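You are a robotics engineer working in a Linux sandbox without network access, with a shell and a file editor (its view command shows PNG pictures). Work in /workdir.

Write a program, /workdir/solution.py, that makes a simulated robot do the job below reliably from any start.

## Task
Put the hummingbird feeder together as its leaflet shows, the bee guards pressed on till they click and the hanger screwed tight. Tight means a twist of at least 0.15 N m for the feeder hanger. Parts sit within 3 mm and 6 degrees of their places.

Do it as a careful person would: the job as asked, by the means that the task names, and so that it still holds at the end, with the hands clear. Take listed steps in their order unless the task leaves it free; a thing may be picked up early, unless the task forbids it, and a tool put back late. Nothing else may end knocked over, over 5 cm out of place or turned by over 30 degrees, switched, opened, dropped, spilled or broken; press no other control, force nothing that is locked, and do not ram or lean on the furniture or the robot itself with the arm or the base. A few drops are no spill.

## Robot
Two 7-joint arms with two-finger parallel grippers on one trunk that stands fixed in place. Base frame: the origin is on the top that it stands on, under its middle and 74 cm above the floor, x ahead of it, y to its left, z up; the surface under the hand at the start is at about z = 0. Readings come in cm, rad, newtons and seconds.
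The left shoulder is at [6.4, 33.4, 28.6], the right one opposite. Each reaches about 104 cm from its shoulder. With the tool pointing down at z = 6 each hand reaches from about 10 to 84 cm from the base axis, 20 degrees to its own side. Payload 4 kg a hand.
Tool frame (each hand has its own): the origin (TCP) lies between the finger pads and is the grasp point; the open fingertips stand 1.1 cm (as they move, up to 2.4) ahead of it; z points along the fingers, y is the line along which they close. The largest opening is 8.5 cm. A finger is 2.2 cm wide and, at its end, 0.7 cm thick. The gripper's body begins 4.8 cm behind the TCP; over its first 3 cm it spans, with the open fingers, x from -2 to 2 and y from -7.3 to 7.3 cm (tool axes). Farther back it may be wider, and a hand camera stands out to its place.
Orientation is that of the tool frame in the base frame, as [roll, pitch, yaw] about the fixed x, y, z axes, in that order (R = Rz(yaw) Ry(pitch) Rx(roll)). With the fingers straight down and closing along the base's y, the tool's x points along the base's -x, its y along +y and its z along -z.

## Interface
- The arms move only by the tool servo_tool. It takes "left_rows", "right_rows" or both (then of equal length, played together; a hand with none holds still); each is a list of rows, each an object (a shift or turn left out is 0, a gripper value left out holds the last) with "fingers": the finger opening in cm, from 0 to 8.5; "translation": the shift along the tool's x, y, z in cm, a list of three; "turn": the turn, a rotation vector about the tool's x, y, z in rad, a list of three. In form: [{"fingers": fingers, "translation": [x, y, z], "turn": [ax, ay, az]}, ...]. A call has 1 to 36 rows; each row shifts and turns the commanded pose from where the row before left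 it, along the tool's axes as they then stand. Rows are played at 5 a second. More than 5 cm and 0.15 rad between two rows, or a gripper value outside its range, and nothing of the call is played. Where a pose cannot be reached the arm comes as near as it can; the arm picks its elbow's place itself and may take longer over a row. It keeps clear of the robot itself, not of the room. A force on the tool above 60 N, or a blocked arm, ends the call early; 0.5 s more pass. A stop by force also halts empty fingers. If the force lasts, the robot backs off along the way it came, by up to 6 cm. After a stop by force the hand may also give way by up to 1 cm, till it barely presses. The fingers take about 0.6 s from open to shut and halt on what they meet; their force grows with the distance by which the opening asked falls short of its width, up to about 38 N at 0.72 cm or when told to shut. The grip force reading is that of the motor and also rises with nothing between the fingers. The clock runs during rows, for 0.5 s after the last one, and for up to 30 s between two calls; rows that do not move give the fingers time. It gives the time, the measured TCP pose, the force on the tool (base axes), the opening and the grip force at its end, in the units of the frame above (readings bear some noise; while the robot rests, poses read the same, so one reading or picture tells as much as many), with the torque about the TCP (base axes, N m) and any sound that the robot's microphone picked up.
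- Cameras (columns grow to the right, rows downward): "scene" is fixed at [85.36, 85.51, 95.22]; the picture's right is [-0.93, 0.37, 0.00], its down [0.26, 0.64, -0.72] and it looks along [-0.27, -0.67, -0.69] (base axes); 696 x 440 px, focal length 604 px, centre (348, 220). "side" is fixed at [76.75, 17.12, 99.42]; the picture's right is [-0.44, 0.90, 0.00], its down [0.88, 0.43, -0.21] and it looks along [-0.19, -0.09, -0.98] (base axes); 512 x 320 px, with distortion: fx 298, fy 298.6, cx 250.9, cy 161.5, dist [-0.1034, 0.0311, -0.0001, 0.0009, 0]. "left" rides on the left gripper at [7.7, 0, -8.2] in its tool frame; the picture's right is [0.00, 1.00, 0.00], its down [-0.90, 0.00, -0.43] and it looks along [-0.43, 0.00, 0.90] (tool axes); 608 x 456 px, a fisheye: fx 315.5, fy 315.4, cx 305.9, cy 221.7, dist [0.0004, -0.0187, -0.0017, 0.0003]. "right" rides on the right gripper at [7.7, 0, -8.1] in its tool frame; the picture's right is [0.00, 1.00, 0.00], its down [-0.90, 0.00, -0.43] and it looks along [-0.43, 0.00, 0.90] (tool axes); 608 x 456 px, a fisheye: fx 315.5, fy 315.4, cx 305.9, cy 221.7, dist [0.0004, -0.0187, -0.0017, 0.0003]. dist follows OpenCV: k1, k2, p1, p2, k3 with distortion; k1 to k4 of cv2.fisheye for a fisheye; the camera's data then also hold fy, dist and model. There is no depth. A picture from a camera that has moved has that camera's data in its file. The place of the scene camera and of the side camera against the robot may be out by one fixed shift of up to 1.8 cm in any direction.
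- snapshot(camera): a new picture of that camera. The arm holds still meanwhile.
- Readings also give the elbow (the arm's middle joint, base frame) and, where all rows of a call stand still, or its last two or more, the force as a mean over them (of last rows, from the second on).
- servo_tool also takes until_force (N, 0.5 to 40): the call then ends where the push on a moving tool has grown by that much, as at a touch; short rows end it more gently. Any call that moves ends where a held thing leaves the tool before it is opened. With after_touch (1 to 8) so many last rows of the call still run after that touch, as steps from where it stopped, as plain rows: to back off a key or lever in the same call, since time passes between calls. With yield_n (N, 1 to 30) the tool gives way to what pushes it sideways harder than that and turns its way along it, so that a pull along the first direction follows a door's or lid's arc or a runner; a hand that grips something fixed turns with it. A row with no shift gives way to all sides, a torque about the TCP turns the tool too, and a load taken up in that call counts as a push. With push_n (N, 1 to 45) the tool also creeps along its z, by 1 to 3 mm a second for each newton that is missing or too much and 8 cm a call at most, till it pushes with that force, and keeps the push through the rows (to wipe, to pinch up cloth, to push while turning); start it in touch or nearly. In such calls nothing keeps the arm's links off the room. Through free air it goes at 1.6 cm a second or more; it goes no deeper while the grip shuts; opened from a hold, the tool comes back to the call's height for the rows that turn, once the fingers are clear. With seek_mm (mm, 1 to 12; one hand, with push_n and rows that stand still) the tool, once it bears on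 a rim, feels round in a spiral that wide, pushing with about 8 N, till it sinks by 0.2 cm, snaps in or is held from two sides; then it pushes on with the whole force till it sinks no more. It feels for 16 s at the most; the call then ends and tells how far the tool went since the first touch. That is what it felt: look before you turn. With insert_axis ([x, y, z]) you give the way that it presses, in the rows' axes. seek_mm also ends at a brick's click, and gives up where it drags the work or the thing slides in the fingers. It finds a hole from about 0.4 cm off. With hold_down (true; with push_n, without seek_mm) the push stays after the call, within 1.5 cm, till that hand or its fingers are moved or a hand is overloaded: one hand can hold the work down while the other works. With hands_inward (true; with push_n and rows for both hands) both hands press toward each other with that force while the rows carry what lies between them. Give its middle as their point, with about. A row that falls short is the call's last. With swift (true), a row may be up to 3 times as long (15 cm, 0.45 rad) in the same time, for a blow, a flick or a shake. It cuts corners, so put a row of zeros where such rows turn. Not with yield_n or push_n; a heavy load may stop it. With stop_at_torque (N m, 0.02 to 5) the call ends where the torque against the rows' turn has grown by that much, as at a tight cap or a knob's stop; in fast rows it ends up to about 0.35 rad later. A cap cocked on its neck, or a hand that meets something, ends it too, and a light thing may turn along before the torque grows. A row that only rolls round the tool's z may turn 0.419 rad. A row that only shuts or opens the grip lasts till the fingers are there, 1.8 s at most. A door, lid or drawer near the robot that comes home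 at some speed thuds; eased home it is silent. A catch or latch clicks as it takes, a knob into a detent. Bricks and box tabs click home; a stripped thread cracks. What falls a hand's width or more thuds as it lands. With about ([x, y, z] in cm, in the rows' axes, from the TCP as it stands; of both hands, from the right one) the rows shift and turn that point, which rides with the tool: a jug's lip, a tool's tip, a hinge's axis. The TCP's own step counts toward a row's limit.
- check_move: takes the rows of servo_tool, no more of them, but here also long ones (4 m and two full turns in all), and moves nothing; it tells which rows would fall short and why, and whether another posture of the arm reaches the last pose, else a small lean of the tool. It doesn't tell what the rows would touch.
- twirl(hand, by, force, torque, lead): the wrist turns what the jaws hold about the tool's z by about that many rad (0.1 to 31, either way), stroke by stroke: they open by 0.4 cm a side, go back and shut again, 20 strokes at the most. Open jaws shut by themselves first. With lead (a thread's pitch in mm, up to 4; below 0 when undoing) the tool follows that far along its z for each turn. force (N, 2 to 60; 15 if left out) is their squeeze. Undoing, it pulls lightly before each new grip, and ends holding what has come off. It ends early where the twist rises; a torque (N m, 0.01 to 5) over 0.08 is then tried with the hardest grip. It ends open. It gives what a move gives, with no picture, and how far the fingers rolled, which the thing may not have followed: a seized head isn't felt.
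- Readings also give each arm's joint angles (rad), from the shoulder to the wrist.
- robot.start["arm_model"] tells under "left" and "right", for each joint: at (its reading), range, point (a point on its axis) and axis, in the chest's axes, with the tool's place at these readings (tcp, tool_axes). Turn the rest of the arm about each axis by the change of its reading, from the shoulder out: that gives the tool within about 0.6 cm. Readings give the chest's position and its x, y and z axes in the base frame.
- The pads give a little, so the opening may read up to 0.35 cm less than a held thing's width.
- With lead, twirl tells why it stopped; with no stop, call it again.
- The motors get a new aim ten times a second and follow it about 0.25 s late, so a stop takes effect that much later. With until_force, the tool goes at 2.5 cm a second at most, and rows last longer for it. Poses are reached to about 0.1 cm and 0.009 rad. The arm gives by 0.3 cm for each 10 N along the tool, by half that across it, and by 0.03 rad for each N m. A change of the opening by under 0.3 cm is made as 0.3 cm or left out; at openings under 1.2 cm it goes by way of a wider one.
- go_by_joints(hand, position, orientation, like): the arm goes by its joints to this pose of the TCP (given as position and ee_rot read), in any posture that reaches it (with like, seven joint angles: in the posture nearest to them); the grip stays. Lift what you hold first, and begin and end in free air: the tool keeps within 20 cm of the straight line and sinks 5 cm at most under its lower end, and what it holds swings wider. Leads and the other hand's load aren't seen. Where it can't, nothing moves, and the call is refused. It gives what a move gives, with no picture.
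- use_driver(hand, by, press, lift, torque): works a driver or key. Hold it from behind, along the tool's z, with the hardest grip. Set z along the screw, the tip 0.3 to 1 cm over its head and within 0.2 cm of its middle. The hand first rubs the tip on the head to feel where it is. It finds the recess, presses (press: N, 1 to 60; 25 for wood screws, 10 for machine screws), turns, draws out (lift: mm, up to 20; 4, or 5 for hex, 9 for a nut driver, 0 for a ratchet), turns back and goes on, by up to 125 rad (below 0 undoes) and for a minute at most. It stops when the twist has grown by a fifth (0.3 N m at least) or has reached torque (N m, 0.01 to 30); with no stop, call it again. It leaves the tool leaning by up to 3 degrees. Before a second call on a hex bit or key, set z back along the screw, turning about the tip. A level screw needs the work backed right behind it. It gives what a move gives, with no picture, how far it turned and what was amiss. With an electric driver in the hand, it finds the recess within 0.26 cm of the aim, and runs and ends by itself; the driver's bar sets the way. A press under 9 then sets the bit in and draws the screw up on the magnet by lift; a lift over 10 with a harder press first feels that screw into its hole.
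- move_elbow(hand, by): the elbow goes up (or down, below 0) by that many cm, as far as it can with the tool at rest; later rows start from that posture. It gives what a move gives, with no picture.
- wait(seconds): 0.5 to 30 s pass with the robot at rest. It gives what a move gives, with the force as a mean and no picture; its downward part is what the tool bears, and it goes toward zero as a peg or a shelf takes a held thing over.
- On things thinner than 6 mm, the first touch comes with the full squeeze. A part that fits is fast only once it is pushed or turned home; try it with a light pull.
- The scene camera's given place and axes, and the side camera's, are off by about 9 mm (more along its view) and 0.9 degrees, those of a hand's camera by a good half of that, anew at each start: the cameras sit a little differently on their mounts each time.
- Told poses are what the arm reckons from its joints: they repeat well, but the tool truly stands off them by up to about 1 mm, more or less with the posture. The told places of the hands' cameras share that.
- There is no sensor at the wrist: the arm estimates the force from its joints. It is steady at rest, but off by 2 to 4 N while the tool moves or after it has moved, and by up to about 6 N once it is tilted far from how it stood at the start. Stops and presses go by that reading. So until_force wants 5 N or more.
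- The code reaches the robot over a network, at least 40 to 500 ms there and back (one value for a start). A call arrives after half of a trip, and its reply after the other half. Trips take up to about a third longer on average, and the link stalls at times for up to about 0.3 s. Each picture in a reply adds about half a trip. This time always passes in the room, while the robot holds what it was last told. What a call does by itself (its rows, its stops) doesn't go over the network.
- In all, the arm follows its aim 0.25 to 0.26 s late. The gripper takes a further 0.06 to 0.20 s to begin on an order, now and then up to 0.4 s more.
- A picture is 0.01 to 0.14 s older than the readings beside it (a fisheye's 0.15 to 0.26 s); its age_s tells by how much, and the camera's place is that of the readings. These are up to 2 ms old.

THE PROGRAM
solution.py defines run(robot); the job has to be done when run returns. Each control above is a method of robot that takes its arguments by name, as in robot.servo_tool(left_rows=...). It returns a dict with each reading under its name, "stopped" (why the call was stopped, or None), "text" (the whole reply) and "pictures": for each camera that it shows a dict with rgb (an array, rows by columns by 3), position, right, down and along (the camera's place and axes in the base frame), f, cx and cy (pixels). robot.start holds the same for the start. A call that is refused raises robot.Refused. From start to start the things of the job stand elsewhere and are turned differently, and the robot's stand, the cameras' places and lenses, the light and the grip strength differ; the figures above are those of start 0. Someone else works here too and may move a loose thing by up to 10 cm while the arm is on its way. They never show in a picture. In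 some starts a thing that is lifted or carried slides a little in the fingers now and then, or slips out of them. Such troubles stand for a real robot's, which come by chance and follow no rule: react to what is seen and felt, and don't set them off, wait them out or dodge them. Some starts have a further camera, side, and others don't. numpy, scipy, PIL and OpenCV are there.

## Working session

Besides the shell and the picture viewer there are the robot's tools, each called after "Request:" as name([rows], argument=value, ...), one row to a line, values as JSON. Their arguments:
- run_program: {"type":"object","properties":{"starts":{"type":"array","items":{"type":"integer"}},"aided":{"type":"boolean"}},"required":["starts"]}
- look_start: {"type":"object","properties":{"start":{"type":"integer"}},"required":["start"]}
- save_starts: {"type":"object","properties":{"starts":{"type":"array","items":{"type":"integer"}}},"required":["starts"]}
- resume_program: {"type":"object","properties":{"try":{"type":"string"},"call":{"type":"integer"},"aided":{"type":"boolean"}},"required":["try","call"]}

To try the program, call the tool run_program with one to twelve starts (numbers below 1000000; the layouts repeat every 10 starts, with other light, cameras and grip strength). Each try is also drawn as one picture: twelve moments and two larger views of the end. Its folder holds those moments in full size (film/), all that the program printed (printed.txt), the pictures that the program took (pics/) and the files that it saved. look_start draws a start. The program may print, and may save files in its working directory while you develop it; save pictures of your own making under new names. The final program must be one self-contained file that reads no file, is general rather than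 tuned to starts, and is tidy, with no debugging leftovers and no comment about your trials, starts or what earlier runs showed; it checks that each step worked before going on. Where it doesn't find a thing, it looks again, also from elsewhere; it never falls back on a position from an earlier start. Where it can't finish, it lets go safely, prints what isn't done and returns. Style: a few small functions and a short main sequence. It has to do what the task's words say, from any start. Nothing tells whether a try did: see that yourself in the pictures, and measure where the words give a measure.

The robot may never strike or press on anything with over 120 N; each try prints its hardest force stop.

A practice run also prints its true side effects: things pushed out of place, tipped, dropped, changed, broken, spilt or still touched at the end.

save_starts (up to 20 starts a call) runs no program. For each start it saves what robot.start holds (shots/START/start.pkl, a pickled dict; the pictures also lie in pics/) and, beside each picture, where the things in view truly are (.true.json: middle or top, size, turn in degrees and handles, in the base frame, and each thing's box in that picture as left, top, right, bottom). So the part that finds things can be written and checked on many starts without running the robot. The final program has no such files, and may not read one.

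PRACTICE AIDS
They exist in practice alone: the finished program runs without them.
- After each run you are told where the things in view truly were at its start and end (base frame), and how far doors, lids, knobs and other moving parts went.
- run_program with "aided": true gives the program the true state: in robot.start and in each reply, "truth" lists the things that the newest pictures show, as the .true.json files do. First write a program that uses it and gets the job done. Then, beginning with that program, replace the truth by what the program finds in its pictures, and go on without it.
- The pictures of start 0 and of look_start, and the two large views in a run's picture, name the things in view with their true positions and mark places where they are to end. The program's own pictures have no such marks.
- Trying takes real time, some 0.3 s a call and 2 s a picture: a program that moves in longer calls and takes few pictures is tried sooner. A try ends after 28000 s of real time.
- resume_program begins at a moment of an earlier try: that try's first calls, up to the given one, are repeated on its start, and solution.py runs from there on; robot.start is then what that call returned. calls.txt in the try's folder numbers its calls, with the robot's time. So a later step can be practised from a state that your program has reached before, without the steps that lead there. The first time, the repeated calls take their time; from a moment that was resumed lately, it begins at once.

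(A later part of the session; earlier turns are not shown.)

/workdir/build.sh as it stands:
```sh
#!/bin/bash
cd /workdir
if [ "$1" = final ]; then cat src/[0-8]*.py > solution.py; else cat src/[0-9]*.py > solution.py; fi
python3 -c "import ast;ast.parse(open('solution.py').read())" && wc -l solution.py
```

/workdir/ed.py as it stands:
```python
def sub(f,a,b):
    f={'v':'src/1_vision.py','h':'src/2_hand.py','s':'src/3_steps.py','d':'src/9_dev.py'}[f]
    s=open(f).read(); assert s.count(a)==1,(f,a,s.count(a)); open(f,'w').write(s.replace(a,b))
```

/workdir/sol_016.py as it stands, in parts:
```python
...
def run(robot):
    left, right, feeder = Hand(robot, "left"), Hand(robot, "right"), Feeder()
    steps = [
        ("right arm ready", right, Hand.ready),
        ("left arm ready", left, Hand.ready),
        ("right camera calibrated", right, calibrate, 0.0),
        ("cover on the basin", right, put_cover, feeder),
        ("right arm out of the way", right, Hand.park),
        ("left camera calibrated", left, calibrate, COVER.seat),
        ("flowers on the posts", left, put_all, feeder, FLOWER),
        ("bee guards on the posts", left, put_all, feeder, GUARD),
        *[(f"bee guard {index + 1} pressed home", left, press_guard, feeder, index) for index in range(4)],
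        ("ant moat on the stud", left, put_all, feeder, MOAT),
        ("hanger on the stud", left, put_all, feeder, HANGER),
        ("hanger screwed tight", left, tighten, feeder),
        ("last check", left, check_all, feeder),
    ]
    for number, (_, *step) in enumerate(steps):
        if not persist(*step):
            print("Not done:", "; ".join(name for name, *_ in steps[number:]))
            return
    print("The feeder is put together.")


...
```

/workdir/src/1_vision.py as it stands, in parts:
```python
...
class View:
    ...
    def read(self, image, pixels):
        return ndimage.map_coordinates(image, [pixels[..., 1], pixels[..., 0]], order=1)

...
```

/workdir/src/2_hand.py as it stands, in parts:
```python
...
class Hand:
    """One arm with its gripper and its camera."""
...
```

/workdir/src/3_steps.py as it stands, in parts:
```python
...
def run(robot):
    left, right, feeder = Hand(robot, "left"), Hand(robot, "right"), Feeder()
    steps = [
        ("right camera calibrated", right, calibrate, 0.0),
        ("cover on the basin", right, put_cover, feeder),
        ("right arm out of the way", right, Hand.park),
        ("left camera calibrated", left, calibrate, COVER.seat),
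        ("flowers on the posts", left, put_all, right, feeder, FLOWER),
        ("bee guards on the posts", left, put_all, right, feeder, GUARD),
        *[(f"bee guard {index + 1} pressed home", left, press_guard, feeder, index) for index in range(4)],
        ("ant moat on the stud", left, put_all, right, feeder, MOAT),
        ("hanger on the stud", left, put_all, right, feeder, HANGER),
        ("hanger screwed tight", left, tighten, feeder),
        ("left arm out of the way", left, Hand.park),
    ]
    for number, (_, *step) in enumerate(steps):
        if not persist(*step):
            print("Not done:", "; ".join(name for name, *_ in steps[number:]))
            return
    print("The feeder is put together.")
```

```bash
cd /workdir && grep -n -B12 -A8 "held thing left" runs/034_start40/log.txt | grep "    >" | cut -c1-170 | head -70
```

```text
60-    > 398.1 l [47.87 17.97 15.99] F [ 0.9 -0.9 -0.2] T [0.29 0.08 0.19] w 3.64 E [25. 29. 66.]  
63-    > 400.5 l [46.85 18.15 22.42] F [ 0.2  0.8 -1.6] T [0.08 0.21 0.02] w 3.64 E [21. 30. 68.]  
64-    > 405.3 l [46.86 18.03 14.02] F [ 2.  -1.3 -0.1] T [ 0.43  0.24 -0.01] w 3.64 E [26. 29. 66.]  
66-    > 408.9 l [46.77 18.09 10.44] F [ 0.3 -1.7  1.6] T [0.55 0.12 0.13] w 3.64 E [28. 28. 64.]  
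67-    > 410.1 l [46.78 18.07 10.43] F [ 0.4 -1.9  1.6] T [0.54 0.13 0.14] w 0.4 E [28. 28. 64.]  
70-    > 412.6 l [46.79 18.06 13.97] F [ 0.2 -1.2 -0.6] T [0.37 0.03 0.02] w 0.4 E [26. 29. 66.]  
71:    > 413.8 l [46.75 18.02 19.54] F [ 1.2 -1.6 -0.6] T [ 0.58  0.24 -0.09] w 0.0 E [23. 30. 67.] stopped in row 4 (left hand): the held thing left the tool; the comman
73-    > 416.3 l [46.75 18.01 19.54] F [ 1.7 -1.5 -0.7] T [ 0.51  0.37 -0.07] w 3.6 E [23. 30. 67.]  
74-    > 417.5 l [46.72 18.03 24.04] F [ 0.4 -0.6  0.8] T [0.19 0.05 0.14] w 3.6 E [21. 30. 68.]  
76-    > 420.7 l [48.39 -3.64 21.01] F [ 0.5 -0.9 -0.5] T [0.37 0.15 0.13] w 3.6 E [28. 18. 61.]  
79-    > 423.0 l [48.39 -3.59 29.12] F [ 0.8 -1.9  0.4] T [0.4  0.16 0.01] w 3.6 E [27. 19. 63.]  
80-    > 424.1 l [48.39 -3.62 37.13] F [ 1.8 -1.5  0.6] T [0.44 0.21 0.14] w 3.6 E [26. 18. 62.]  
133-    > 535.1 l [48.04 18.03 15.98] F [-0.6 -0.5  0.4] T [ 0.26 -0.03  0.14] w 3.56 E [25. 29. 66.]  
136-    > 537.4 l [46.92 18.13 22.48] F [ 0.6 -0.5  0. ] T [0.21 0.18 0.13] w 3.56 E [22. 30. 67.]  
137-    > 541.6 l [47.01 18.04 13.9 ] F [ 0.5 -2.1  0.1] T [0.57 0.05 0.16] w 3.56 E [26. 29. 65.]  
139-    > 545.8 l [46.96 18.16 10.44] F [ 0.8 -1.5  0.3] T [ 0.5  -0.07  0.08] w 3.56 E [28. 29. 64.]  
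140-    > 547.0 l [47.   18.14 10.54] F [ 1.  -2.1  0.4] T [0.49 0.24 0.21] w 0.4 E [28. 29. 64.]  
143:    > 549.6 l [47.02 18.17 13.97] F [ 1.1 -1.5  0. ] T [0.46 0.25 0.02] w 0.0 E [26. 29. 66.] stopped in row 2 (left hand): the held thing left the tool; the commande
145-    > 552.0 l [47.02 18.17 13.94] F [ 1.2 -1.4  0. ] T [0.44 0.26 0.02] w 3.6 E [26. 29. 66.]  
146-    > 554.0 l [47.03 18.21 23.94] F [-1.1 -1.1 -0.1] T [ 0.47 -0.16  0.14] w 3.6 E [21. 30. 68.]  
148-    > 557.9 l [48.54 -3.54 21.12] F [ 0.5 -1.4 -0.1] T [0.32 0.05 0.  ] w 3.6 E [28. 18. 61.]  
151-    > 561.0 l [48.5  -3.69 28.99] F [ 0.9 -0.4 -0.3] T [0.2  0.26 0.02] w 3.6 E [27. 19. 62.]  
152-    > 562.2 l [48.47 -3.71 36.99] F [ 0.3 -1.4  0.5] T [0.27 0.04 0.09] w 3.6 E [27. 18. 62.]  
```

```bash
cd /workdir && python3 - <<'EOF'
exec(open('ed.py').read())
sub('s', '''        ("right camera calibrated", right, calibrate, 0.0),
''', '''        ("left arm ready", left, Hand.ready),
        ("right camera calibrated", right, calibrate, 0.0),
''')
EOF
./build.sh; cp -r src src_v4; cat rep.sh
```

```text
1075 solution.py
#!/bin/bash
# summary of a run's logs
for d in runs/$1_start*; do echo "--- $d $(grep -E '^==' $d/log.txt | tail -1 | cut -c1-30) $(grep -E '^(The feeder|Not done)' $d/log.txt | cut -c1-60)"; grep -E "^  !|^[a-z_]+:|after let_go.*\[\(|^  \. lower.*False|Traceback" $d/log.txt | cut -c1-${2:-130}; done
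```

Request:
run_program(starts=[41,42,43,44,45,46,47,48,49,50,51,52], aided=true)

```text
start 41: the program ran to its end; ended at 1159 s after 947 calls; force stops 0; side effects: none; picture: runs/035_start41/film.png
truly, at the start (base frame, cm): nectar basin middle [41.9, -7.2, 3.4], turned 82.0 degrees; feeder cover middle [45.3, -33.4, 1.5], turned 91.0 degrees; feeder flower middle [56.2, -1.2, 0.5], turned 89.0 degrees; feeder flower middle [59.0, 8.7, 0.5], turned 125.0 degrees; feeder flower middle [51.5, 8.4, 0.5], turned 107.0 degrees; feeder flower middle [45.4, 6.5, 0.5], turned 171.0 degrees; ant moat middle [46.2, 30.1, 0.9], turned 97.0 degrees; bee guard middle [34.3, 5.5, 0.8], turned 127.0 degrees; bee guard middle [48.4, 21.7, 0.8], turned 91.0 degrees; bee guard middle [39.2, 3.6, 0.8], turned 81.0 degrees; bee guard middle [35.9, 15.6, 0.8], turned 86.0 degrees; feeder hanger middle [36.9, 22.0, 5.3], turned 124.0 degrees; feeder leaflet middle [18.5, -3.2, 13.3], turned 94.0 degrees
truly, at the end (base frame, cm): nectar basin middle [43.1, -11.3, 3.4], turned 83.0 degrees; feeder cover middle [43.1, -11.2, 4.3], turned 91.0 degrees; feeder flower middle [46.7, -7.5, 4.5], turned 93.0 degrees; feeder flower middle [39.5, -15.0, 4.5], turned 90.0 degrees; feeder flower middle [39.4, -7.7, 4.5], turned 88.0 degrees; feeder flower middle [46.8, -14.9, 4.5], turned 162.0 degrees; ant moat middle [43.1, -11.2, 6.1], turned 97.0 degrees; bee guard middle [39.3, -7.6, 5.5], turned 128.0 degrees; bee guard middle [46.7, -7.5, 5.5], turned 91.0 degrees; bee guard middle [46.8, -14.8, 5.5], turned 80.0 degrees; bee guard middle [39.4, -14.9, 5.5], turned 84.0 degrees; feeder hanger middle [36.9, 22.0, 5.3], turned 124.0 degrees; feeder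 leaflet middle [18.5, -3.2, 13.3], turned 94.0 degrees; pulp cup middle [32.0, -56.2, 3.5], turned 90.0 degrees; juice cup middle [34.5, -66.8, 3.5], turned 90.0 degrees; juicer auger middle [15.5, -55.8, 3.5], turned 90.0 degrees
put_all: there is no room for the bee guard
put_all: no hanger is in sight
put_all: no hanger is in sight
put_all: no hanger is in sight
put_all: no hanger is in sight
put_all: no hanger is in sight
put_all: no hanger is in sight
put_all: no hanger is in sight
put_all: no hanger is in sight
put_all: no hanger is in sight
put_all: no hanger is in sight
put_all: no hanger is in sight
put_all: no hanger is in sight
put_all: no hanger is in sight
put_all: no hanger is in sight
put_all: no hanger is in sight
put_all: no hanger is in sight
Not done: hanger on the stud; hanger screwed tight; left arm out of the way

start 42: the program ran to its end; ended at 1070 s after 879 calls; force stops 0; side effects: none; picture: runs/035_start42/film.png
truly, at the start (base frame, cm): nectar basin middle [45.4, -2.8, 3.4], turned 98.0 degrees; feeder cover middle [43.0, -29.5, 1.5], turned 79.0 degrees; feeder flower middle [61.0, 1.0, 0.5], turned 63.0 degrees; feeder flower middle [58.5, 12.7, 0.5], turned 137.0 degrees; feeder flower middle [50.7, 10.9, 0.5], turned 113.0 degrees; feeder flower middle [47.3, 17.8, 0.5], turned 154.0 degrees; ant moat middle [59.1, 26.4, 0.9], turned 81.0 degrees; bee guard middle [44.9, 8.5, 0.8], turned 119.0 degrees; bee guard middle [41.0, 16.0, 0.8], turned 112.0 degrees; bee guard middle [37.7, 12.2, 0.8], turned 95.0 degrees; bee guard middle [35.2, 20.0, 0.8], turned 109.0 degrees; feeder hanger middle [42.8, 30.3, 5.3], turned 112.0 degrees; pulp cup middle [32.0, -56.2, 3.5], turned 90.0 degrees; feeder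 leaflet middle [22.3, 6.4, 13.3], turned 90.0 degrees; juice cup middle [34.5, -66.8, 3.5], turned 90.0 degrees
truly, at the end (base frame, cm): nectar basin middle [45.6, -2.7, 3.4], turned 98.0 degrees; feeder cover middle [45.7, -2.7, 4.3], turned 78.0 degrees; feeder flower middle [48.5, -7.1, 4.5], turned 80.0 degrees; feeder flower middle [42.8, 1.6, 4.5], turned 152.0 degrees; feeder flower middle [50.0, 0.1, 4.5], turned 76.0 degrees; feeder flower middle [41.4, -5.6, 4.5], turned 150.0 degrees; ant moat middle [59.1, 26.4, 0.9], turned 81.0 degrees; bee guard middle [41.3, -5.5, 5.6], turned 119.0 degrees; bee guard middle [42.8, 1.6, 5.6], turned 112.0 degrees; bee guard middle [50.0, 0.1, 5.6], turned 96.0 degrees; bee guard middle [35.2, 20.0, 0.8], turned 109.0 degrees; feeder hanger middle [42.8, 30.3, 5.3], turned 112.0 degrees; feeder leaflet middle [22.3, 6.4, 13.3], turned 90.0 degrees; pulp cup middle [32.0, -56.2, 3.5], turned 90.0 degrees; juice cup middle [34.5, -66.8, 3.5], turned 90.0 degrees; juicer auger middle [15.5, -55.8, 3.5], turned 90.0 degrees
put_all: the flower has shifted in the fingers
put_all: the flower has shifted in the fingers
put_all: no bee guard is in sight
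put_all: no bee guard is in sight
put_all: no bee guard is in sight
put_all: no bee guard is in sight
put_all: no bee guard is in sight
put_all: no bee guard is in sight
put_all: no bee guard is in sight
put_all: no bee guard is in sight
put_all: no bee guard is in sight
put_all: no bee guard is in sight
put_all: no bee guard is in sight
put_all: no bee guard is in sight
put_all: no bee guard is in sight
put_all: no bee guard is in sight
put_all: no bee guard is in sight
put_all: no bee guard is in sight
Not done: bee guards on the posts; bee guard 1 pressed home; bee guard 2 pressed home; bee guard 3 pressed home; bee guard 4 pressed home; ant moat on the stud; hanger on the stud; hanger screwed tight; left arm out of the way

start 43: the program ran to its end; ended at 1205 s after 939 calls; force stops 0; side effects: none; picture: runs/035_start43/film.png
truly, at the start (base frame, cm): nectar basin middle [46.9, -4.2, 3.4], turned 98.0 degrees; feeder cover middle [50.9, -29.5, 1.5], turned 99.0 degrees; feeder flower middle [59.1, 5.9, 0.5], turned 99.0 degrees; feeder flower middle [64.8, 12.3, 0.5], turned 110.0 degrees; feeder flower middle [48.2, 9.6, 0.5], turned 134.0 degrees; feeder flower middle [54.9, 13.0, 0.5], turned 121.0 degrees; ant moat middle [48.7, 25.1, 0.9], turned 123.0 degrees; bee guard middle [53.3, 7.3, 0.8], turned 70.0 degrees; bee guard middle [40.5, 14.9, 0.8], turned 109.0 degrees; bee guard middle [35.4, 14.2, 0.8], turned 123.0 degrees; bee guard middle [35.5, 6.7, 0.8], turned 73.0 degrees; feeder hanger middle [34.6, 27.6, 5.3], turned 90.0 degrees; feeder leaflet middle [21.3, -2.1, 13.3], turned 91.0 degrees
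truly, at the end (base frame, cm): nectar basin middle [47.0, -4.1, 3.4], turned 98.0 degrees; feeder cover middle [46.9, -4.1, 4.3], turned 100.0 degrees; feeder flower middle [51.2, -7.1, 4.5], turned 98.0 degrees; feeder flower middle [43.9, -8.4, 4.5], turned 98.0 degrees; feeder flower middle [50.0, 0.1, 4.5], turned 99.0 degrees; feeder flower middle [42.7, -1.2, 4.5], turned 98.0 degrees; ant moat middle [46.9, -4.2, 6.1], turned 123.0 degrees; bee guard middle [51.2, -7.1, 5.5], turned 71.0 degrees; bee guard middle [42.7, -1.1, 5.5], turned 109.0 degrees; bee guard middle [43.9, -8.4, 5.5], turned 123.0 degrees; bee guard middle [49.9, 0.1, 5.5], turned 73.0 degrees; feeder hanger middle [34.6, 27.6, 5.3], turned 90.0 degrees; feeder leaflet middle [21.3, -2.1, 13.3], turned 91.0 degrees; pulp cup middle [32.0, -56.2, 3.5], turned 90.0 degrees; juice cup middle [34.5, -66.8, 3.5], turned 90.0 degrees; juicer auger middle [15.5, -55.8, 3.5], turned 90.0 degrees
put_all: the flower is not where it was
put_all: no hanger is in sight
put_all: no hanger is in sight
put_all: no hanger is in sight
put_all: no hanger is in sight
put_all: no hanger is in sight
put_all: no hanger is in sight
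put_all: no hanger is in sight
put_all: no hanger is in sight
put_all: no hanger is in sight
put_all: no hanger is in sight
put_all: no hanger is in sight
put_all: no hanger is in sight
put_all: no hanger is in sight
put_all: no hanger is in sight
put_all: no hanger is in sight
put_all: no hanger is in sight
Not done: hanger on the stud; hanger screwed tight; left arm out of the way

start 44: the program ran to its end; ended at 1565 s after 1150 calls; force stops 0; side effects: none; picture: runs/035_start44/film.png
truly, at the start (base frame, cm): nectar basin middle [45.6, -4.7, 3.4], turned 98.0 degrees; feeder cover middle [47.5, -29.9, 1.5], turned 62.0 degrees; feeder flower middle [59.6, 7.7, 0.5], turned 115.0 degrees; feeder flower middle [59.1, 14.5, 0.5], turned 116.0 degrees; feeder flower middle [50.2, 8.6, 0.5], turned 130.0 degrees; feeder flower middle [48.6, 15.9, 0.5], turned 126.0 degrees; ant moat middle [55.4, 27.4, 0.9], turned 122.0 degrees; bee guard middle [42.8, 6.4, 0.8], turned 78.0 degrees; bee guard middle [39.7, 12.6, 0.8], turned 109.0 degrees; bee guard middle [31.8, 9.8, 0.8], turned 117.0 degrees; bee guard middle [36.0, 9.9, 0.8], turned 75.0 degrees; feeder hanger middle [32.6, 21.3, 5.3], turned 90.0 degrees; feeder leaflet middle [17.3, 4.8, 13.3], turned 86.0 degrees
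truly, at the end (base frame, cm): nectar basin middle [48.8, -7.6, 3.4], turned 98.0 degrees; feeder cover middle [48.8, -7.7, 4.3], turned 68.0 degrees; feeder flower middle [44.0, -9.7, 4.5], turned 140.0 degrees; feeder flower middle [46.9, -2.9, 4.5], turned 139.0 degrees; feeder flower middle [53.6, -5.7, 4.5], turned 140.0 degrees; feeder flower middle [50.8, -12.5, 4.5], turned 139.0 degrees; ant moat middle [55.4, 27.4, 0.9], turned 122.0 degrees; bee guard middle [46.8, -2.9, 5.6], turned 78.0 degrees; bee guard middle [40.1, 1.4, 0.7], turned 148.0 degrees; bee guard middle [53.6, -5.7, 5.6], turned 117.0 degrees; bee guard middle [44.0, -9.7, 5.6], turned 74.0 degrees; feeder hanger middle [32.6, 21.3, 5.3], turned 90.0 degrees; feeder leaflet middle [17.3, 4.8, 13.3], turned 86.0 degrees; pulp cup middle [32.0, -56.2, 3.5], turned 90.0 degrees; juice cup middle [34.5, -66.8, 3.5], turned 90.0 degrees; juicer auger middle [15.5, -55.8, 3.5], turned 90.0 degrees
calibrate: the cover is not where it was
put_all: the flower has shifted in the fingers
put_all: the flower has shifted in the fingers
put_all: the left hand was stopped: stopped in row 4 (left hand): the held thing left the tool; the commanded pose is now the measured one
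put_all: there is no room for the bee guard
put_all: there is no room for the bee guard
put_all: there is no room for the bee guard
put_all: there is no room for the bee guard
put_all: there is no room for the bee guard
put_all: there is no room for the bee guard
put_all: there is no room for the bee guard
put_all: there is no room for the bee guard
put_all: there is no room for the bee guard
put_all: there is no room for the bee guard
put_all: there is no room for the bee guard
put_all: there is no room for the bee guard
put_all: there is no room for the bee guard
put_all: there is no room for the bee guard
put_all: there is no room for the bee guard
Not done: bee guards on the posts; bee guard 1 pressed home; bee guard 2 pressed home; bee guard 3 pressed home; bee guard 4 pressed home; ant moat on the stud; hanger on the stud; hanger screwed tight; left arm out of the way

start 45: the program ran to its end; ended at 929 s after 752 calls; force stops 0; side effects: none; picture: runs/035_start45/film.png
truly, at the start (base frame, cm): nectar basin middle [47.9, -4.2, 3.4], turned 61.0 degrees; feeder cover middle [45.6, -31.2, 1.5], turned 119.0 degrees; feeder flower middle [56.2, 10.0, 0.5], turned 83.0 degrees; feeder flower middle [58.6, 21.6, 0.5], turned 112.0 degrees; feeder flower middle [46.1, 10.8, 0.5], turned 128.0 degrees; feeder flower middle [46.0, 17.9, 0.5], turned 127.0 degrees; ant moat middle [48.5, 26.0, 0.9], turned 113.0 degrees; bee guard middle [40.1, 9.8, 0.8], turned 105.0 degrees; bee guard middle [37.8, 21.5, 0.8], turned 109.0 degrees; bee guard middle [33.5, 5.6, 0.8], turned 68.0 degrees; bee guard middle [32.4, 11.5, 0.8], turned 106.0 degrees; feeder hanger middle [40.8, 30.6, 5.3], turned 74.0 degrees; feeder leaflet middle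 [17.7, -0.8, 13.3], turned 96.0 degrees
truly, at the end (base frame, cm): nectar basin middle [48.0, -4.0, 3.4], turned 61.0 degrees; feeder cover middle [48.1, -3.9, 4.3], turned 119.0 degrees; feeder flower middle [46.6, -8.9, 4.5], turned 48.0 degrees; feeder flower middle [53.1, -5.5, 4.5], turned 118.0 degrees; feeder flower middle [49.6, 1.0, 4.5], turned 119.0 degrees; feeder flower middle [43.1, -2.5, 4.5], turned 120.0 degrees; ant moat middle [48.5, 26.0, 0.9], turned 113.0 degrees; bee guard middle [46.6, -8.9, 5.6], turned 105.0 degrees; bee guard middle [37.8, 21.5, 0.8], turned 109.0 degrees; bee guard middle [49.6, 1.0, 5.6], turned 69.0 degrees; bee guard middle [43.1, -2.5, 5.6], turned 108.0 degrees; feeder hanger middle [40.8, 30.6, 5.3], turned 74.0 degrees; feeder leaflet middle [17.7, -0.8, 13.3], turned 96.0 degrees; pulp cup middle [32.0, -56.2, 3.5], turned 90.0 degrees; juice cup middle [34.5, -66.8, 3.5], turned 90.0 degrees; juicer auger middle [15.5, -55.8, 3.5], turned 90.0 degrees
put_all: no bee guard is in sight
put_all: no bee guard is in sight
put_all: no bee guard is in sight
put_all: no bee guard is in sight
put_all: no bee guard is in sight
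put_all: no bee guard is in sight
put_all: no bee guard is in sight
put_all: no bee guard is in sight
put_all: no bee guard is in sight
put_all: no bee guard is in sight
put_all: no bee guard is in sight
put_all: no bee guard is in sight
put_all: no bee guard is in sight
put_all: no bee guard is in sight
put_all: no bee guard is in sight
put_all: no bee guard is in sight
Not done: bee guards on the posts; bee guard 1 pressed home; bee guard 2 pressed home; bee guard 3 pressed home; bee guard 4 pressed home; ant moat on the stud; hanger on the stud; hanger screwed tight; left arm out of the way

start 46: the program ran to its end; ended at 1493 s after 1026 calls; force stops 0; side effects: none; picture: runs/035_start46/film.png
truly, at the start (base frame, cm): nectar basin middle [45.7, -3.2, 3.4], turned 90.0 degrees; feeder cover middle [50.3, -31.0, 1.5], turned 124.0 degrees; feeder flower middle [64.8, 1.4, 0.5], turned 115.0 degrees; feeder flower middle [63.5, 18.3, 0.5], turned 111.0 degrees; feeder flower middle [56.0, 11.6, 0.5], turned 131.0 degrees; feeder flower middle [54.4, 20.5, 0.5], turned 141.0 degrees; ant moat middle [47.9, 28.4, 0.9], turned 81.0 degrees; bee guard middle [34.3, 3.7, 0.8], turned 66.0 degrees; bee guard middle [43.2, 19.2, 0.8], turned 118.0 degrees; bee guard middle [35.9, 10.5, 0.8], turned 82.0 degrees; bee guard middle [47.2, 11.4, 0.8], turned 58.0 degrees; feeder hanger middle [40.8, 25.7, 5.3], turned 77.0 degrees; feeder leaflet middle [16.2, 3.8, 13.3], turned 88.0 degrees
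truly, at the end (base frame, cm): nectar basin middle [45.7, -3.2, 3.4], turned 90.0 degrees; feeder cover middle [45.6, -3.2, 4.3], turned 120.0 degrees; feeder flower middle [40.7, -1.8, 4.5], turned 120.0 degrees; feeder flower middle [50.7, -4.5, 4.5], turned 119.0 degrees; feeder flower middle [47.0, 1.8, 4.5], turned 122.0 degrees; feeder flower middle [44.3, -8.2, 4.5], turned 121.0 degrees; ant moat middle [45.8, -3.2, 6.1], turned 81.0 degrees; bee guard middle [44.3, -8.2, 5.5], turned 66.0 degrees; bee guard middle [47.0, 1.9, 5.5], turned 118.0 degrees; bee guard middle [50.7, -4.5, 5.5], turned 81.0 degrees; bee guard middle [40.6, -1.8, 5.5], turned 59.0 degrees; feeder hanger middle [40.8, 25.7, 5.3], turned 77.0 degrees; feeder leaflet middle [16.2, 3.8, 13.3], turned 88.0 degrees; pulp cup middle [32.0, -56.2, 3.5], turned 90.0 degrees; juice cup middle [34.5, -66.8, 3.5], turned 90.0 degrees; juicer auger middle [15.5, -55.8, 3.5], turned 90.0 degrees
put_all: the flower has shifted in the fingers
put_all: the flower has shifted in the fingers
put_all: no hanger is in sight
put_all: no hanger is in sight
put_all: no hanger is in sight
put_all: no hanger is in sight
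put_all: no hanger is in sight
put_all: no hanger is in sight
put_all: no hanger is in sight
put_all: no hanger is in sight
put_all: no hanger is in sight
put_all: no hanger is in sight
put_all: no hanger is in sight
put_all: no hanger is in sight
put_all: no hanger is in sight
put_all: no hanger is in sight
put_all: no hanger is in sight
put_all: no hanger is in sight
Not done: hanger on the stud; hanger screwed tight; left arm out of the way

start 47: the program ran to its end; ended at 1256 s after 801 calls; force stops 0; side effects: none; picture: runs/035_start47/film.png
truly, at the start (base frame, cm): nectar basin middle [45.5, -5.7, 3.4], turned 68.0 degrees; feeder cover middle [53.4, -28.8, 1.5], turned 87.0 degrees; feeder flower middle [65.9, 5.1, 0.5], turned 104.0 degrees; feeder flower middle [59.1, 17.9, 0.5], turned 122.0 degrees; feeder flower middle [57.4, 9.7, 0.5], turned 155.0 degrees; feeder flower middle [46.9, 14.5, 0.5], turned 127.0 degrees; ant moat middle [50.0, 31.0, 0.9], turned 80.0 degrees; bee guard middle [41.0, 9.5, 0.8], turned 94.0 degrees; bee guard middle [48.1, 6.6, 0.8], turned 88.0 degrees; bee guard middle [36.5, 9.9, 0.8], turned 88.0 degrees; bee guard middle [40.5, 17.3, 0.8], turned 93.0 degrees; feeder hanger middle [39.5, 21.9, 5.3], turned 78.0 degrees; feeder leaflet middle [20.1, 0.2, 13.3], turned 91.0 degrees
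truly, at the end (base frame, cm): nectar basin middle [45.7, -5.7, 3.4], turned 61.0 degrees; feeder cover middle [45.7, -5.7, 4.3], turned 79.0 degrees; feeder flower middle [48.6, -10.0, 4.5], turned 77.0 degrees; feeder flower middle [41.4, -8.5, 4.5], turned 81.0 degrees; feeder flower middle [50.0, -2.8, 4.5], turned 149.0 degrees; feeder flower middle [42.8, -1.4, 4.5], turned 151.0 degrees; ant moat middle [45.7, -5.8, 6.0], turned 71.0 degrees; bee guard middle [50.0, -2.8, 5.5], turned 87.0 degrees; bee guard middle [42.8, -1.4, 5.5], turned 81.0 degrees; bee guard middle [48.6, -10.0, 5.5], turned 80.0 degrees; bee guard middle [41.4, -8.6, 5.5], turned 86.0 degrees; feeder hanger middle [45.7, -5.7, 10.9], turned 57.0 degrees; pulp cup middle [32.0, -56.2, 3.5], turned 90.0 degrees; juice cup middle [34.5, -66.8, 3.5], turned 90.0 degrees; juicer auger middle [15.5, -55.8, 3.5], turned 90.0 degrees
put_all: no hanger is in sight
put_all: no hanger is in sight
put_all: no hanger is in sight
put_all: no hanger is in sight
put_all: no hanger is in sight
put_all: no hanger is in sight
put_all: no hanger is in sight
The feeder is put together.

start 48: the program ran to its end; ended at 800 s after 706 calls; force stops 0; side effects: none; picture: runs/035_start48/film.png
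truly, at the start (base frame, cm): nectar basin middle [47.8, -5.4, 3.4], turned 122.0 degrees; feeder cover middle [44.7, -29.9, 1.5], turned 106.0 degrees; feeder flower middle [55.8, 10.5, 0.5], turned 89.0 degrees; feeder flower middle [54.4, 17.9, 0.5], turned 115.0 degrees; feeder flower middle [47.8, 10.9, 0.5], turned 123.0 degrees; feeder flower middle [46.9, 19.5, 0.5], turned 132.0 degrees; ant moat middle [63.3, 16.2, 0.9], turned 66.0 degrees; bee guard middle [42.3, 13.1, 0.8], turned 115.0 degrees; bee guard middle [33.3, 14.3, 0.8], turned 64.0 degrees; bee guard middle [34.0, -1.1, 0.8], turned 97.0 degrees; bee guard middle [31.3, 20.0, 0.8], turned 66.0 degrees; feeder hanger middle [41.4, 26.8, 5.3], turned 123.0 degrees; feeder leaflet middle [19.6, -6.2, 13.3], turned 93.0 degrees
truly, at the end (base frame, cm): nectar basin middle [47.8, -5.3, 3.4], turned 122.0 degrees; feeder cover middle [47.8, -5.3, 4.3], turned 107.0 degrees; feeder flower middle [52.5, -7.8, 4.5], turned 107.0 degrees; feeder flower middle [45.4, -9.9, 4.5], turned 107.0 degrees; feeder flower middle [50.2, -0.8, 4.5], turned 107.0 degrees; feeder flower middle [43.3, -2.8, 4.5], turned 108.0 degrees; ant moat middle [63.3, 16.2, 0.9], turned 66.0 degrees; bee guard middle [50.3, -0.7, 5.6], turned 115.0 degrees; bee guard middle [33.3, 14.3, 0.8], turned 64.0 degrees; bee guard middle [43.3, -2.9, 5.6], turned 96.0 degrees; bee guard middle [31.3, 20.0, 0.8], turned 66.0 degrees; feeder hanger middle [41.4, 26.8, 5.3], turned 123.0 degrees; feeder leaflet middle [19.6, -6.2, 13.3], turned 93.0 degrees; pulp cup middle [32.0, -56.2, 3.5], turned 90.0 degrees; juice cup middle [34.5, -66.8, 3.5], turned 90.0 degrees; juicer auger middle [15.5, -55.8, 3.5], turned 90.0 degrees
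put_all: no bee guard is in sight
put_all: no bee guard is in sight
put_all: no bee guard is in sight
put_all: no bee guard is in sight
put_all: no bee guard is in sight
put_all: no bee guard is in sight
put_all: no bee guard is in sight
put_all: no bee guard is in sight
put_all: no bee guard is in sight
put_all: no bee guard is in sight
put_all: no bee guard is in sight
put_all: no bee guard is in sight
put_all: no bee guard is in sight
put_all: no bee guard is in sight
put_all: no bee guard is in sight
put_all: no bee guard is in sight
Not done: bee guards on the posts; bee guard 1 pressed home; bee guard 2 pressed home; bee guard 3 pressed home; bee guard 4 pressed home; ant moat on the stud; hanger on the stud; hanger screwed tight; left arm out of the way

start 49: the program ran to its end; ended at 1563 s after 1236 calls; force stops 0; side effects: none; picture: runs/035_start49/film.png
truly, at the start (base frame, cm): nectar basin middle [49.8, -5.3, 3.4], turned 98.0 degrees; feeder cover middle [53.3, -27.8, 1.5], turned 104.0 degrees; feeder flower middle [56.3, 11.2, 0.5], turned 81.0 degrees; feeder flower middle [64.8, 6.0, 0.5], turned 99.0 degrees; feeder flower middle [49.3, 9.7, 0.5], turned 129.0 degrees; feeder flower middle [47.6, 17.5, 0.5], turned 150.0 degrees; ant moat middle [50.9, 29.4, 0.9], turned 114.0 degrees; bee guard middle [43.0, 7.3, 0.8], turned 112.0 degrees; bee guard middle [42.9, 19.5, 0.8], turned 89.0 degrees; bee guard middle [36.5, 8.4, 0.8], turned 121.0 degrees; bee guard middle [37.6, 20.2, 0.8], turned 85.0 degrees; feeder hanger middle [29.0, 24.5, 5.3], turned 74.0 degrees; feeder leaflet middle [20.5, -3.6, 13.3], turned 82.0 degrees
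truly, at the end (base frame, cm): nectar basin middle [49.9, -5.3, 3.4], turned 98.0 degrees; feeder cover middle [49.8, -5.2, 4.3], turned 105.0 degrees; feeder flower middle [45.4, -2.6, 4.5], turned 107.0 degrees; feeder flower middle [47.2, -9.7, 4.5], turned 104.0 degrees; feeder flower middle [52.5, -0.8, 4.5], turned 106.0 degrees; feeder flower middle [54.3, -7.8, 4.5], turned 177.0 degrees; ant moat middle [50.9, 29.4, 0.9], turned 114.0 degrees; bee guard middle [45.4, -2.6, 5.6], turned 112.0 degrees; bee guard middle [52.4, -0.7, 5.6], turned 89.0 degrees; bee guard middle [47.2, -9.7, 5.6], turned 121.0 degrees; bee guard middle [37.6, 20.2, 0.8], turned 85.0 degrees; feeder hanger middle [29.0, 24.5, 5.3], turned 74.0 degrees; feeder leaflet middle [20.5, -3.6, 13.3], turned 82.0 degrees; pulp cup middle [32.0, -56.2, 3.5], turned 90.0 degrees; juice cup middle [34.5, -66.8, 3.5], turned 90.0 degrees; juicer auger middle [15.5, -55.8, 3.5], turned 90.0 degrees
calibrate: the cover is not where it was
calibrate: the cover is not where it was
calibrate: the cover is not where it was
calibrate: the cover is not where it was
calibrate: the cover is not where it was
calibrate: the cover is not where it was
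calibrate: the cover is not where it was
calibrate: the cover is not where it was
calibrate: the cover is not where it was
calibrate: the cover's posts are not seen clearly
calibrate: the cover is not where it was
calibrate: the cover is not where it was
calibrate: the cover is not where it was
calibrate: the cover is not where it was
put_cover: the cover is not where it was
put_all: the left hand was stopped: stopped in row 2 (left hand): the held thing left the tool; the commanded pose is now the measured one
put_all: no bee guard is in sight
put_all: no bee guard is in sight
put_all: no bee guard is in sight
put_all: no bee guard is in sight
put_all: no bee guard is in sight
put_all: no bee guard is in sight
put_all: no bee guard is in sight
put_all: no bee guard is in sight
put_all: no bee guard is in sight
put_all: no bee guard is in sight
put_all: no bee guard is in sight
put_all: no bee guard is in sight
put_all: no bee guard is in sight
put_all: no bee guard is in sight
put_all: no bee guard is in sight
put_all: no bee guard is in sight
Not done: bee guards on the posts; bee guard 1 pressed home; bee guard 2 pressed home; bee guard 3 pressed home; bee guard 4 pressed home; ant moat on the stud; hanger on the stud; hanger screwed tight; left arm out of the way

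start 50: the program ran to its end; ended at 1278 s after 1053 calls; force stops 0; side effects: none; picture: runs/035_start50/film.png
truly, at the start (base frame, cm): nectar basin middle [48.4, -3.8, 3.4], turned 78.0 degrees; feeder cover middle [52.0, -30.0, 1.5], turned 67.0 degrees; feeder flower middle [61.4, 9.2, 0.5], turned 98.0 degrees; feeder flower middle [54.7, 10.4, 0.5], turned 92.0 degrees; feeder flower middle [47.1, 9.4, 0.5], turned 144.0 degrees; feeder flower middle [48.3, 19.5, 0.5], turned 160.0 degrees; ant moat middle [57.2, 28.9, 0.9], turned 92.0 degrees; bee guard middle [37.3, 3.4, 0.8], turned 86.0 degrees; bee guard middle [39.9, 22.0, 0.8], turned 94.0 degrees; bee guard middle [35.8, 13.3, 0.8], turned 87.0 degrees; bee guard middle [39.1, 14.6, 0.8], turned 77.0 degrees; feeder hanger middle [40.1, 28.3, 5.3], turned 86.0 degrees; feeder leaflet middle [21.2, 2.6, 13.3], turned 96.0 degrees
truly, at the end (base frame, cm): nectar basin middle [48.4, -3.6, 3.4], turned 78.0 degrees; feeder cover middle [48.4, -3.5, 4.3], turned 67.0 degrees; feeder flower middle [50.4, -8.4, 4.5], turned 64.0 degrees; feeder flower middle [43.6, -5.5, 4.5], turned 67.0 degrees; feeder flower middle [53.3, -1.5, 4.5], turned 139.0 degrees; feeder flower middle [46.4, 1.3, 4.5], turned 140.0 degrees; ant moat middle [48.5, -3.7, 6.1], turned 92.0 degrees; bee guard middle [46.4, 1.3, 5.5], turned 86.0 degrees; bee guard middle [50.4, -8.3, 5.5], turned -163.0 degrees; bee guard middle [43.6, -5.5, 5.5], turned 87.0 degrees; bee guard middle [53.2, -1.5, 5.5], turned 73.0 degrees; feeder hanger middle [40.1, 28.3, 5.3], turned 86.0 degrees; feeder leaflet middle [21.2, 2.6, 13.3], turned 96.0 degrees; pulp cup middle [32.0, -56.2, 3.5], turned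 90.0 degrees; juice cup middle [34.5, -66.8, 3.5], turned 90.0 degrees; juicer auger middle [15.5, -55.8, 3.5], turned 90.0 degrees
put_cover: the cover has shifted in the fingers
put_all: the left hand was stopped: stopped in row 5 (left hand): the held thing left the tool; the commanded pose is now the measured one
put_all: no hanger is in sight
put_all: no hanger is in sight
put_all: no hanger is in sight
put_all: no hanger is in sight
put_all: no hanger is in sight
put_all: no hanger is in sight
put_all: no hanger is in sight
put_all: no hanger is in sight
put_all: no hanger is in sight
put_all: no hanger is in sight
put_all: no hanger is in sight
put_all: no hanger is in sight
put_all: no hanger is in sight
put_all: no hanger is in sight
put_all: no hanger is in sight
put_all: no hanger is in sight
Not done: hanger on the stud; hanger screwed tight; left arm out of the way

start 51: the program ran to its end; ended at 1309 s after 884 calls; force stops 0; side effects: none; picture: runs/035_start51/film.png
truly, at the start (base frame, cm): nectar basin middle [41.9, -7.2, 3.4], turned 82.0 degrees; feeder cover middle [45.3, -33.4, 1.5], turned 91.0 degrees; feeder flower middle [56.2, -1.2, 0.5], turned 89.0 degrees; feeder flower middle [59.0, 8.7, 0.5], turned 125.0 degrees; feeder flower middle [51.5, 8.4, 0.5], turned 107.0 degrees; feeder flower middle [45.4, 6.5, 0.5], turned 171.0 degrees; ant moat middle [46.2, 30.1, 0.9], turned 97.0 degrees; bee guard middle [34.3, 5.5, 0.8], turned 127.0 degrees; bee guard middle [48.4, 21.7, 0.8], turned 91.0 degrees; bee guard middle [39.2, 3.6, 0.8], turned 81.0 degrees; bee guard middle [35.9, 15.6, 0.8], turned 86.0 degrees; feeder hanger middle [36.9, 22.0, 5.3], turned 124.0 degrees; feeder leaflet middle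 [18.5, -3.2, 13.3], turned 94.0 degrees
truly, at the end (base frame, cm): nectar basin middle [42.1, -7.1, 3.4], turned 82.0 degrees; feeder cover middle [42.1, -7.1, 4.3], turned 91.0 degrees; feeder flower middle [38.5, -10.8, 4.5], turned 90.0 degrees; feeder flower middle [45.9, -10.8, 4.5], turned 93.0 degrees; feeder flower middle [38.4, -3.5, 4.5], turned 87.0 degrees; feeder flower middle [45.8, -3.4, 4.5], turned 163.0 degrees; ant moat middle [42.1, -7.1, 6.1], turned 97.0 degrees; bee guard middle [45.8, -10.7, 5.5], turned 127.0 degrees; bee guard middle [45.7, -3.4, 5.5], turned 92.0 degrees; bee guard middle [38.4, -3.5, 5.5], turned 81.0 degrees; bee guard middle [38.5, -10.8, 5.5], turned 85.0 degrees; feeder hanger middle [36.9, 22.0, 5.3], turned 124.0 degrees; feeder leaflet middle [18.5, -3.2, 13.3], turned 94.0 degrees; pulp cup middle [32.0, -56.2, 3.5], turned 90.0 degrees; juice cup middle [34.5, -66.8, 3.5], turned 90.0 degrees; juicer auger middle [15.5, -55.8, 3.5], turned 90.0 degrees
put_all: no hanger is in sight
put_all: no hanger is in sight
put_all: no hanger is in sight
put_all: no hanger is in sight
put_all: no hanger is in sight
put_all: no hanger is in sight
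put_all: no hanger is in sight
put_all: no hanger is in sight
put_all: no hanger is in sight
put_all: no hanger is in sight
put_all: no hanger is in sight
put_all: no hanger is in sight
put_all: no hanger is in sight
put_all: no hanger is in sight
put_all: no hanger is in sight
put_all: no hanger is in sight
Not done: hanger on the stud; hanger screwed tight; left arm out of the way

start 52: the program ran to its end; ended at 848 s after 748 calls; force stops 0; side effects: none; picture: runs/035_start52/film.png
truly, at the start (base frame, cm): nectar basin middle [45.4, -2.8, 3.4], turned 98.0 degrees; feeder cover middle [43.0, -29.5, 1.5], turned 79.0 degrees; feeder flower middle [61.0, 1.0, 0.5], turned 63.0 degrees; feeder flower middle [58.5, 12.7, 0.5], turned 137.0 degrees; feeder flower middle [50.7, 10.9, 0.5], turned 113.0 degrees; feeder flower middle [47.3, 17.8, 0.5], turned 154.0 degrees; ant moat middle [59.1, 26.4, 0.9], turned 81.0 degrees; bee guard middle [44.9, 8.5, 0.8], turned 119.0 degrees; bee guard middle [41.0, 16.0, 0.8], turned 112.0 degrees; bee guard middle [37.7, 12.2, 0.8], turned 95.0 degrees; bee guard middle [35.2, 20.0, 0.8], turned 109.0 degrees; feeder hanger middle [42.8, 30.3, 5.3], turned 112.0 degrees; pulp cup middle [32.0, -56.2, 3.5], turned 90.0 degrees; juice cup middle [34.5, -66.8, 3.5], turned 90.0 degrees
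truly, at the end (base frame, cm): nectar basin middle [45.5, -2.8, 3.4], turned 98.0 degrees; feeder cover middle [45.5, -2.7, 4.3], turned 79.0 degrees; feeder flower middle [41.3, -5.6, 4.5], turned 80.0 degrees; feeder flower middle [42.6, 1.6, 4.5], turned 152.0 degrees; feeder flower middle [49.8, 0.1, 4.5], turned 79.0 degrees; feeder flower middle [48.4, -7.1, 4.5], turned 152.0 degrees; ant moat middle [59.1, 26.4, 0.9], turned 81.0 degrees; bee guard middle [41.2, -5.6, 5.6], turned 119.0 degrees; bee guard middle [49.8, 0.2, 5.6], turned 112.0 degrees; bee guard middle [42.5, 1.6, 5.6], turned 95.0 degrees; bee guard middle [35.2, 20.0, 0.8], turned 109.0 degrees; feeder hanger middle [42.8, 30.3, 5.3], turned 112.0 degrees; feeder leaflet middle [22.5, 6.3, 13.3], turned 89.0 degrees; pulp cup middle [32.0, -56.2, 3.5], turned 90.0 degrees; juice cup middle [34.5, -66.8, 3.5], turned 90.0 degrees; juicer auger middle [15.5, -55.8, 3.5], turned 90.0 degrees
put_all: no bee guard is in sight
put_all: no bee guard is in sight
put_all: no bee guard is in sight
put_all: no bee guard is in sight
put_all: no bee guard is in sight
put_all: no bee guard is in sight
put_all: no bee guard is in sight
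put_all: no bee guard is in sight
put_all: no bee guard is in sight
put_all: no bee guard is in sight
put_all: no bee guard is in sight
put_all: no bee guard is in sight
put_all: no bee guard is in sight
put_all: no bee guard is in sight
put_all: no bee guard is in sight
put_all: no bee guard is in sight
Not done: bee guards on the posts; bee guard 1 pressed home; bee guard 2 pressed home; bee guard 3 pressed home; bee guard 4 pressed home; ant moat on the stud; hanger on the stud; hanger screwed tight; left arm out of the way
```

```bash
cd /workdir && sed -n 1,45p runs/035_start49/log.txt | cut -c1-200; grep -n "no room" -B6 runs/035_start41/log.txt | cut -c1-200 | head -30; grep -ln "31" t4*.py; grep -n "best_grip" runs/035_start4[1-9]/log.txt | grep -v "\] 0.00 0.00\]" | grep guard | cut -c1-60,100-200 | head -30
```

```text
== 0.0 ready []
== 0.0 calibrate [0.00]
  . agree [[v1 v2 v3] cover 0.00] -> [[ 52.7  -27.15   0.  ]] 
calibrate: the cover is not where it was
  . after let_go v6 []
  . agree [[v7 v8 v9] cover 0.00] -> [[ 53.01 -26.87   0.  ]] 
calibrate: the cover is not where it was
  . after let_go v12 []
  . agree [[v13 v14 v15 v16] cover 0.00] -> [[ 52.69 -27.29   0.  ]] 
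calibrate: the cover is not where it was
  . after let_go v22 []
  . agree [[v23 v24 v25 v26] cover 0.00] -> [[ 52.79 -27.08   0.  ]] 
calibrate: the cover is not where it was
  . after let_go v32 []
  . agree [[v33 v34 v35 v36] cover 0.00] -> [[ 52.95 -27.17   0.  ]] 
calibrate: the cover is not where it was
  . after let_go v39 []
  . agree [[v40 v41 v42 v43] cover 0.00] -> [[ 52.79 -27.09   0.  ]] 
calibrate: the cover is not where it was
  . after let_go v49 []
  . agree [[v50 v51 v52 v53] cover 0.00] -> [[ 52.77 -27.22   0.  ]] 
calibrate: the cover is not where it was
  . after let_go v56 []
  . agree [[v57 v58 v59 v60] cover 0.00] -> [[ 53.01 -27.01   0.  ]] 
calibrate: the cover is not where it was
  . after let_go v63 []
  . agree [[v64 v65 v66 v67] cover 0.00] -> [[ 52.66 -27.29   0.  ]] 
calibrate: the cover is not where it was
  . after let_go v73 []
  . agree [[v74 v75 v76 v77] cover 0.00] -> [[ 52.75 -27.07   0.  ]] 
  BA [0.51, -0.061, -1.473, -0.004, -0.005, -0.005, 53.269, -27.817, 0.235] [0.5 0.4 0.1 0.4 0.2 0.1 0.3 0.2 0.1 0.2 0.2]
calibrate: the cover's posts are not seen clearly
  . after let_go v83 []
  . agree [[v84 v85 v86 v87] cover 0.00] -> [[ 52.92 -27.21   0.  ]] 
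calibrate: the cover is not where it was
  . after let_go v90 []
  . agree [[v91 v92 v93 v94] cover 0.00] -> [[ 52.74 -27.03   0.  ]] 
calibrate: the cover is not where it was
  . after let_go v97 []
  . agree [[v98 v99 v100 v101] cover 0.00] -> [[ 52.82 -27.16   0.  ]] 
calibrate: the cover is not where it was
  . after let_go v104 []
  . agree [[v105 v106 v107 v108] cover 0.00] -> [[ 53.01 -27.02   0.  ]] 
calibrate: the cover is not where it was
  . after let_go v114 []
170-  . seated v90 bee guard False score 0.00 off 0.87 
171-  . agree [[v91 v92 v93] flower 0.00 0.64] -> [] 
172-  . agree [[v91 v92 v93] bee guard 0.00 0.64] -> [[39.15  3.47  0.  ]] 
173-  . agree [[v91 v92 v93] ant moat 0.00 0.64] -> [[46.15 30.2   0.  ]] 
174-  . agree [[v91 v92 v93] hanger 0.00 0.64] -> [[36.61 22.14 -0.  ]] 
175-  . measure [v94 bee guard [39.08  3.62  0.  ]] -> [[39.12  3.55  0.  ] 0.00] share 0.96 TRUE [39.2, 3.6] z0.0 yaw 81.0 tilt 0
176:  ! best_grip [L bee guard [[39.12  3.55  0.  ]] arr [0.00 -0.25 0.25 -0.40 0.40] arr] there is no room for the bee guard
177:put_all: there is no room for the bee guard
runs/035_start41/log.txt:137:  . best_grip [L bee guard [[34-0.40 0.40] arr] -> [[34.24  5.53  0.  ] -0.60 0.00] 
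runs/035_start41/log.txt:157:  . best_grip [L bee guard [[35-0.40 0.40] arr] -> [[35.8  15.58  0.  ] -1.40 0.00] 
runs/035_start41/log.txt:176:  ! best_grip [L bee guard [[39-0.40 0.40] arr] there is no room for the bee guard
runs/035_start41/log.txt:198:  . best_grip [L bee guard [[39-0.40 0.40] arr] -> [[39.1   3.57 -0.  ] -0.80 0.00] 
runs/035_start42/log.txt:205:  . best_grip [L bee guard [[44-0.40 0.40] arr] -> [[44.97  8.49 -0.  ] 1.60 0.25] 
runs/035_start43/log.txt:138:  . best_grip [L bee guard [[35-0.40 0.40] arr] -> [[35.44  6.68 -0.  ] -0.20 0.00] 
runs/035_start43/log.txt:197:  . best_grip [L bee guard [[53-0.40 0.40] arr] -> [[53.23  7.32  0.  ] 1.00 0.00] 
runs/035_start44/log.txt:187:  . best_grip [L bee guard [[42-0.40 0.40] arr] -> [[42.85  6.49  0.  ] -1.40 -0.25] 
runs/035_start44/log.txt:253:  ! best_grip [L bee guard [[3930] arr] there is no room for the bee guard
runs/035_start44/log.txt:267:  ! best_grip [L bee guard [[3930] arr] there is no room for the bee guard
runs/035_start44/log.txt:281:  ! best_grip [L bee guard [[3930] arr] there is no room for the bee guard
runs/035_start44/log.txt:295:  ! best_grip [L bee guard [[3930] arr] there is no room for the bee guard
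runs/035_start44/log.txt:309:  ! best_grip [L bee guard [[3930] arr] there is no room for the bee guard
runs/035_start44/log.txt:323:  ! best_grip [L bee guard [[3930] arr] there is no room for the bee guard
runs/035_start44/log.txt:337:  ! best_grip [L bee guard [[3930] arr] there is no room for the bee guard
runs/035_start44/log.txt:351:  ! best_grip [L bee guard [[3930] arr] there is no room for the bee guard
runs/035_start44/log.txt:365:  ! best_grip [L bee guard [[3930] arr] there is no room for the bee guard
runs/035_start44/log.txt:379:  ! best_grip [L bee guard [[3930] arr] there is no room for the bee guard
runs/035_start44/log.txt:393:  ! best_grip [L bee guard [[3930] arr] there is no room for the bee guard
runs/035_start44/log.txt:407:  ! best_grip [L bee guard [[3930] arr] there is no room for the bee guard
runs/035_start44/log.txt:421:  ! best_grip [L bee guard [[3930] arr] there is no room for the bee guard
runs/035_start44/log.txt:435:  ! best_grip [L bee guard [[3930] arr] there is no room for the bee guard
runs/035_start44/log.txt:449:  ! best_grip [L bee guard [[3930] arr] there is no room for the bee guard
runs/035_start45/log.txt:159:  . best_grip [L bee guard [[40-0.40 0.40] arr] -> [[40.08  9.69  0.  ] -0.40 0.00] 
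runs/035_start46/log.txt:169:  . best_grip [L bee guard [[43-0.40 0.40] arr] -> [[43.27 19.19  0.  ] -0.80 0.00] 
runs/035_start46/log.txt:189:  . best_grip [L bee guard [[47-0.40 0.40] arr] -> [[47.25 11.42  0.  ] 1.00 0.00] 
runs/035_start46/log.txt:209:  . best_grip [L bee guard [[34-0.40 0.40] arr] -> [[34.28  3.71  0.  ] -0.40 0.00] 
runs/035_start47/log.txt:121:  . best_grip [L bee guard [[41-0.40 0.40] arr] -> [[41.07  9.53  0.  ] -0.60 0.00] 
runs/035_start47/log.txt:141:  . best_grip [L bee guard [[48-0.40 0.40] arr] -> [[48.12  6.64  0.  ] 1.20 0.25] 
runs/035_start47/log.txt:160:  . best_grip [L bee guard [[40-0.40 0.40] arr] -> [[40.6  17.36  0.  ] -0.80 0.25] 
```

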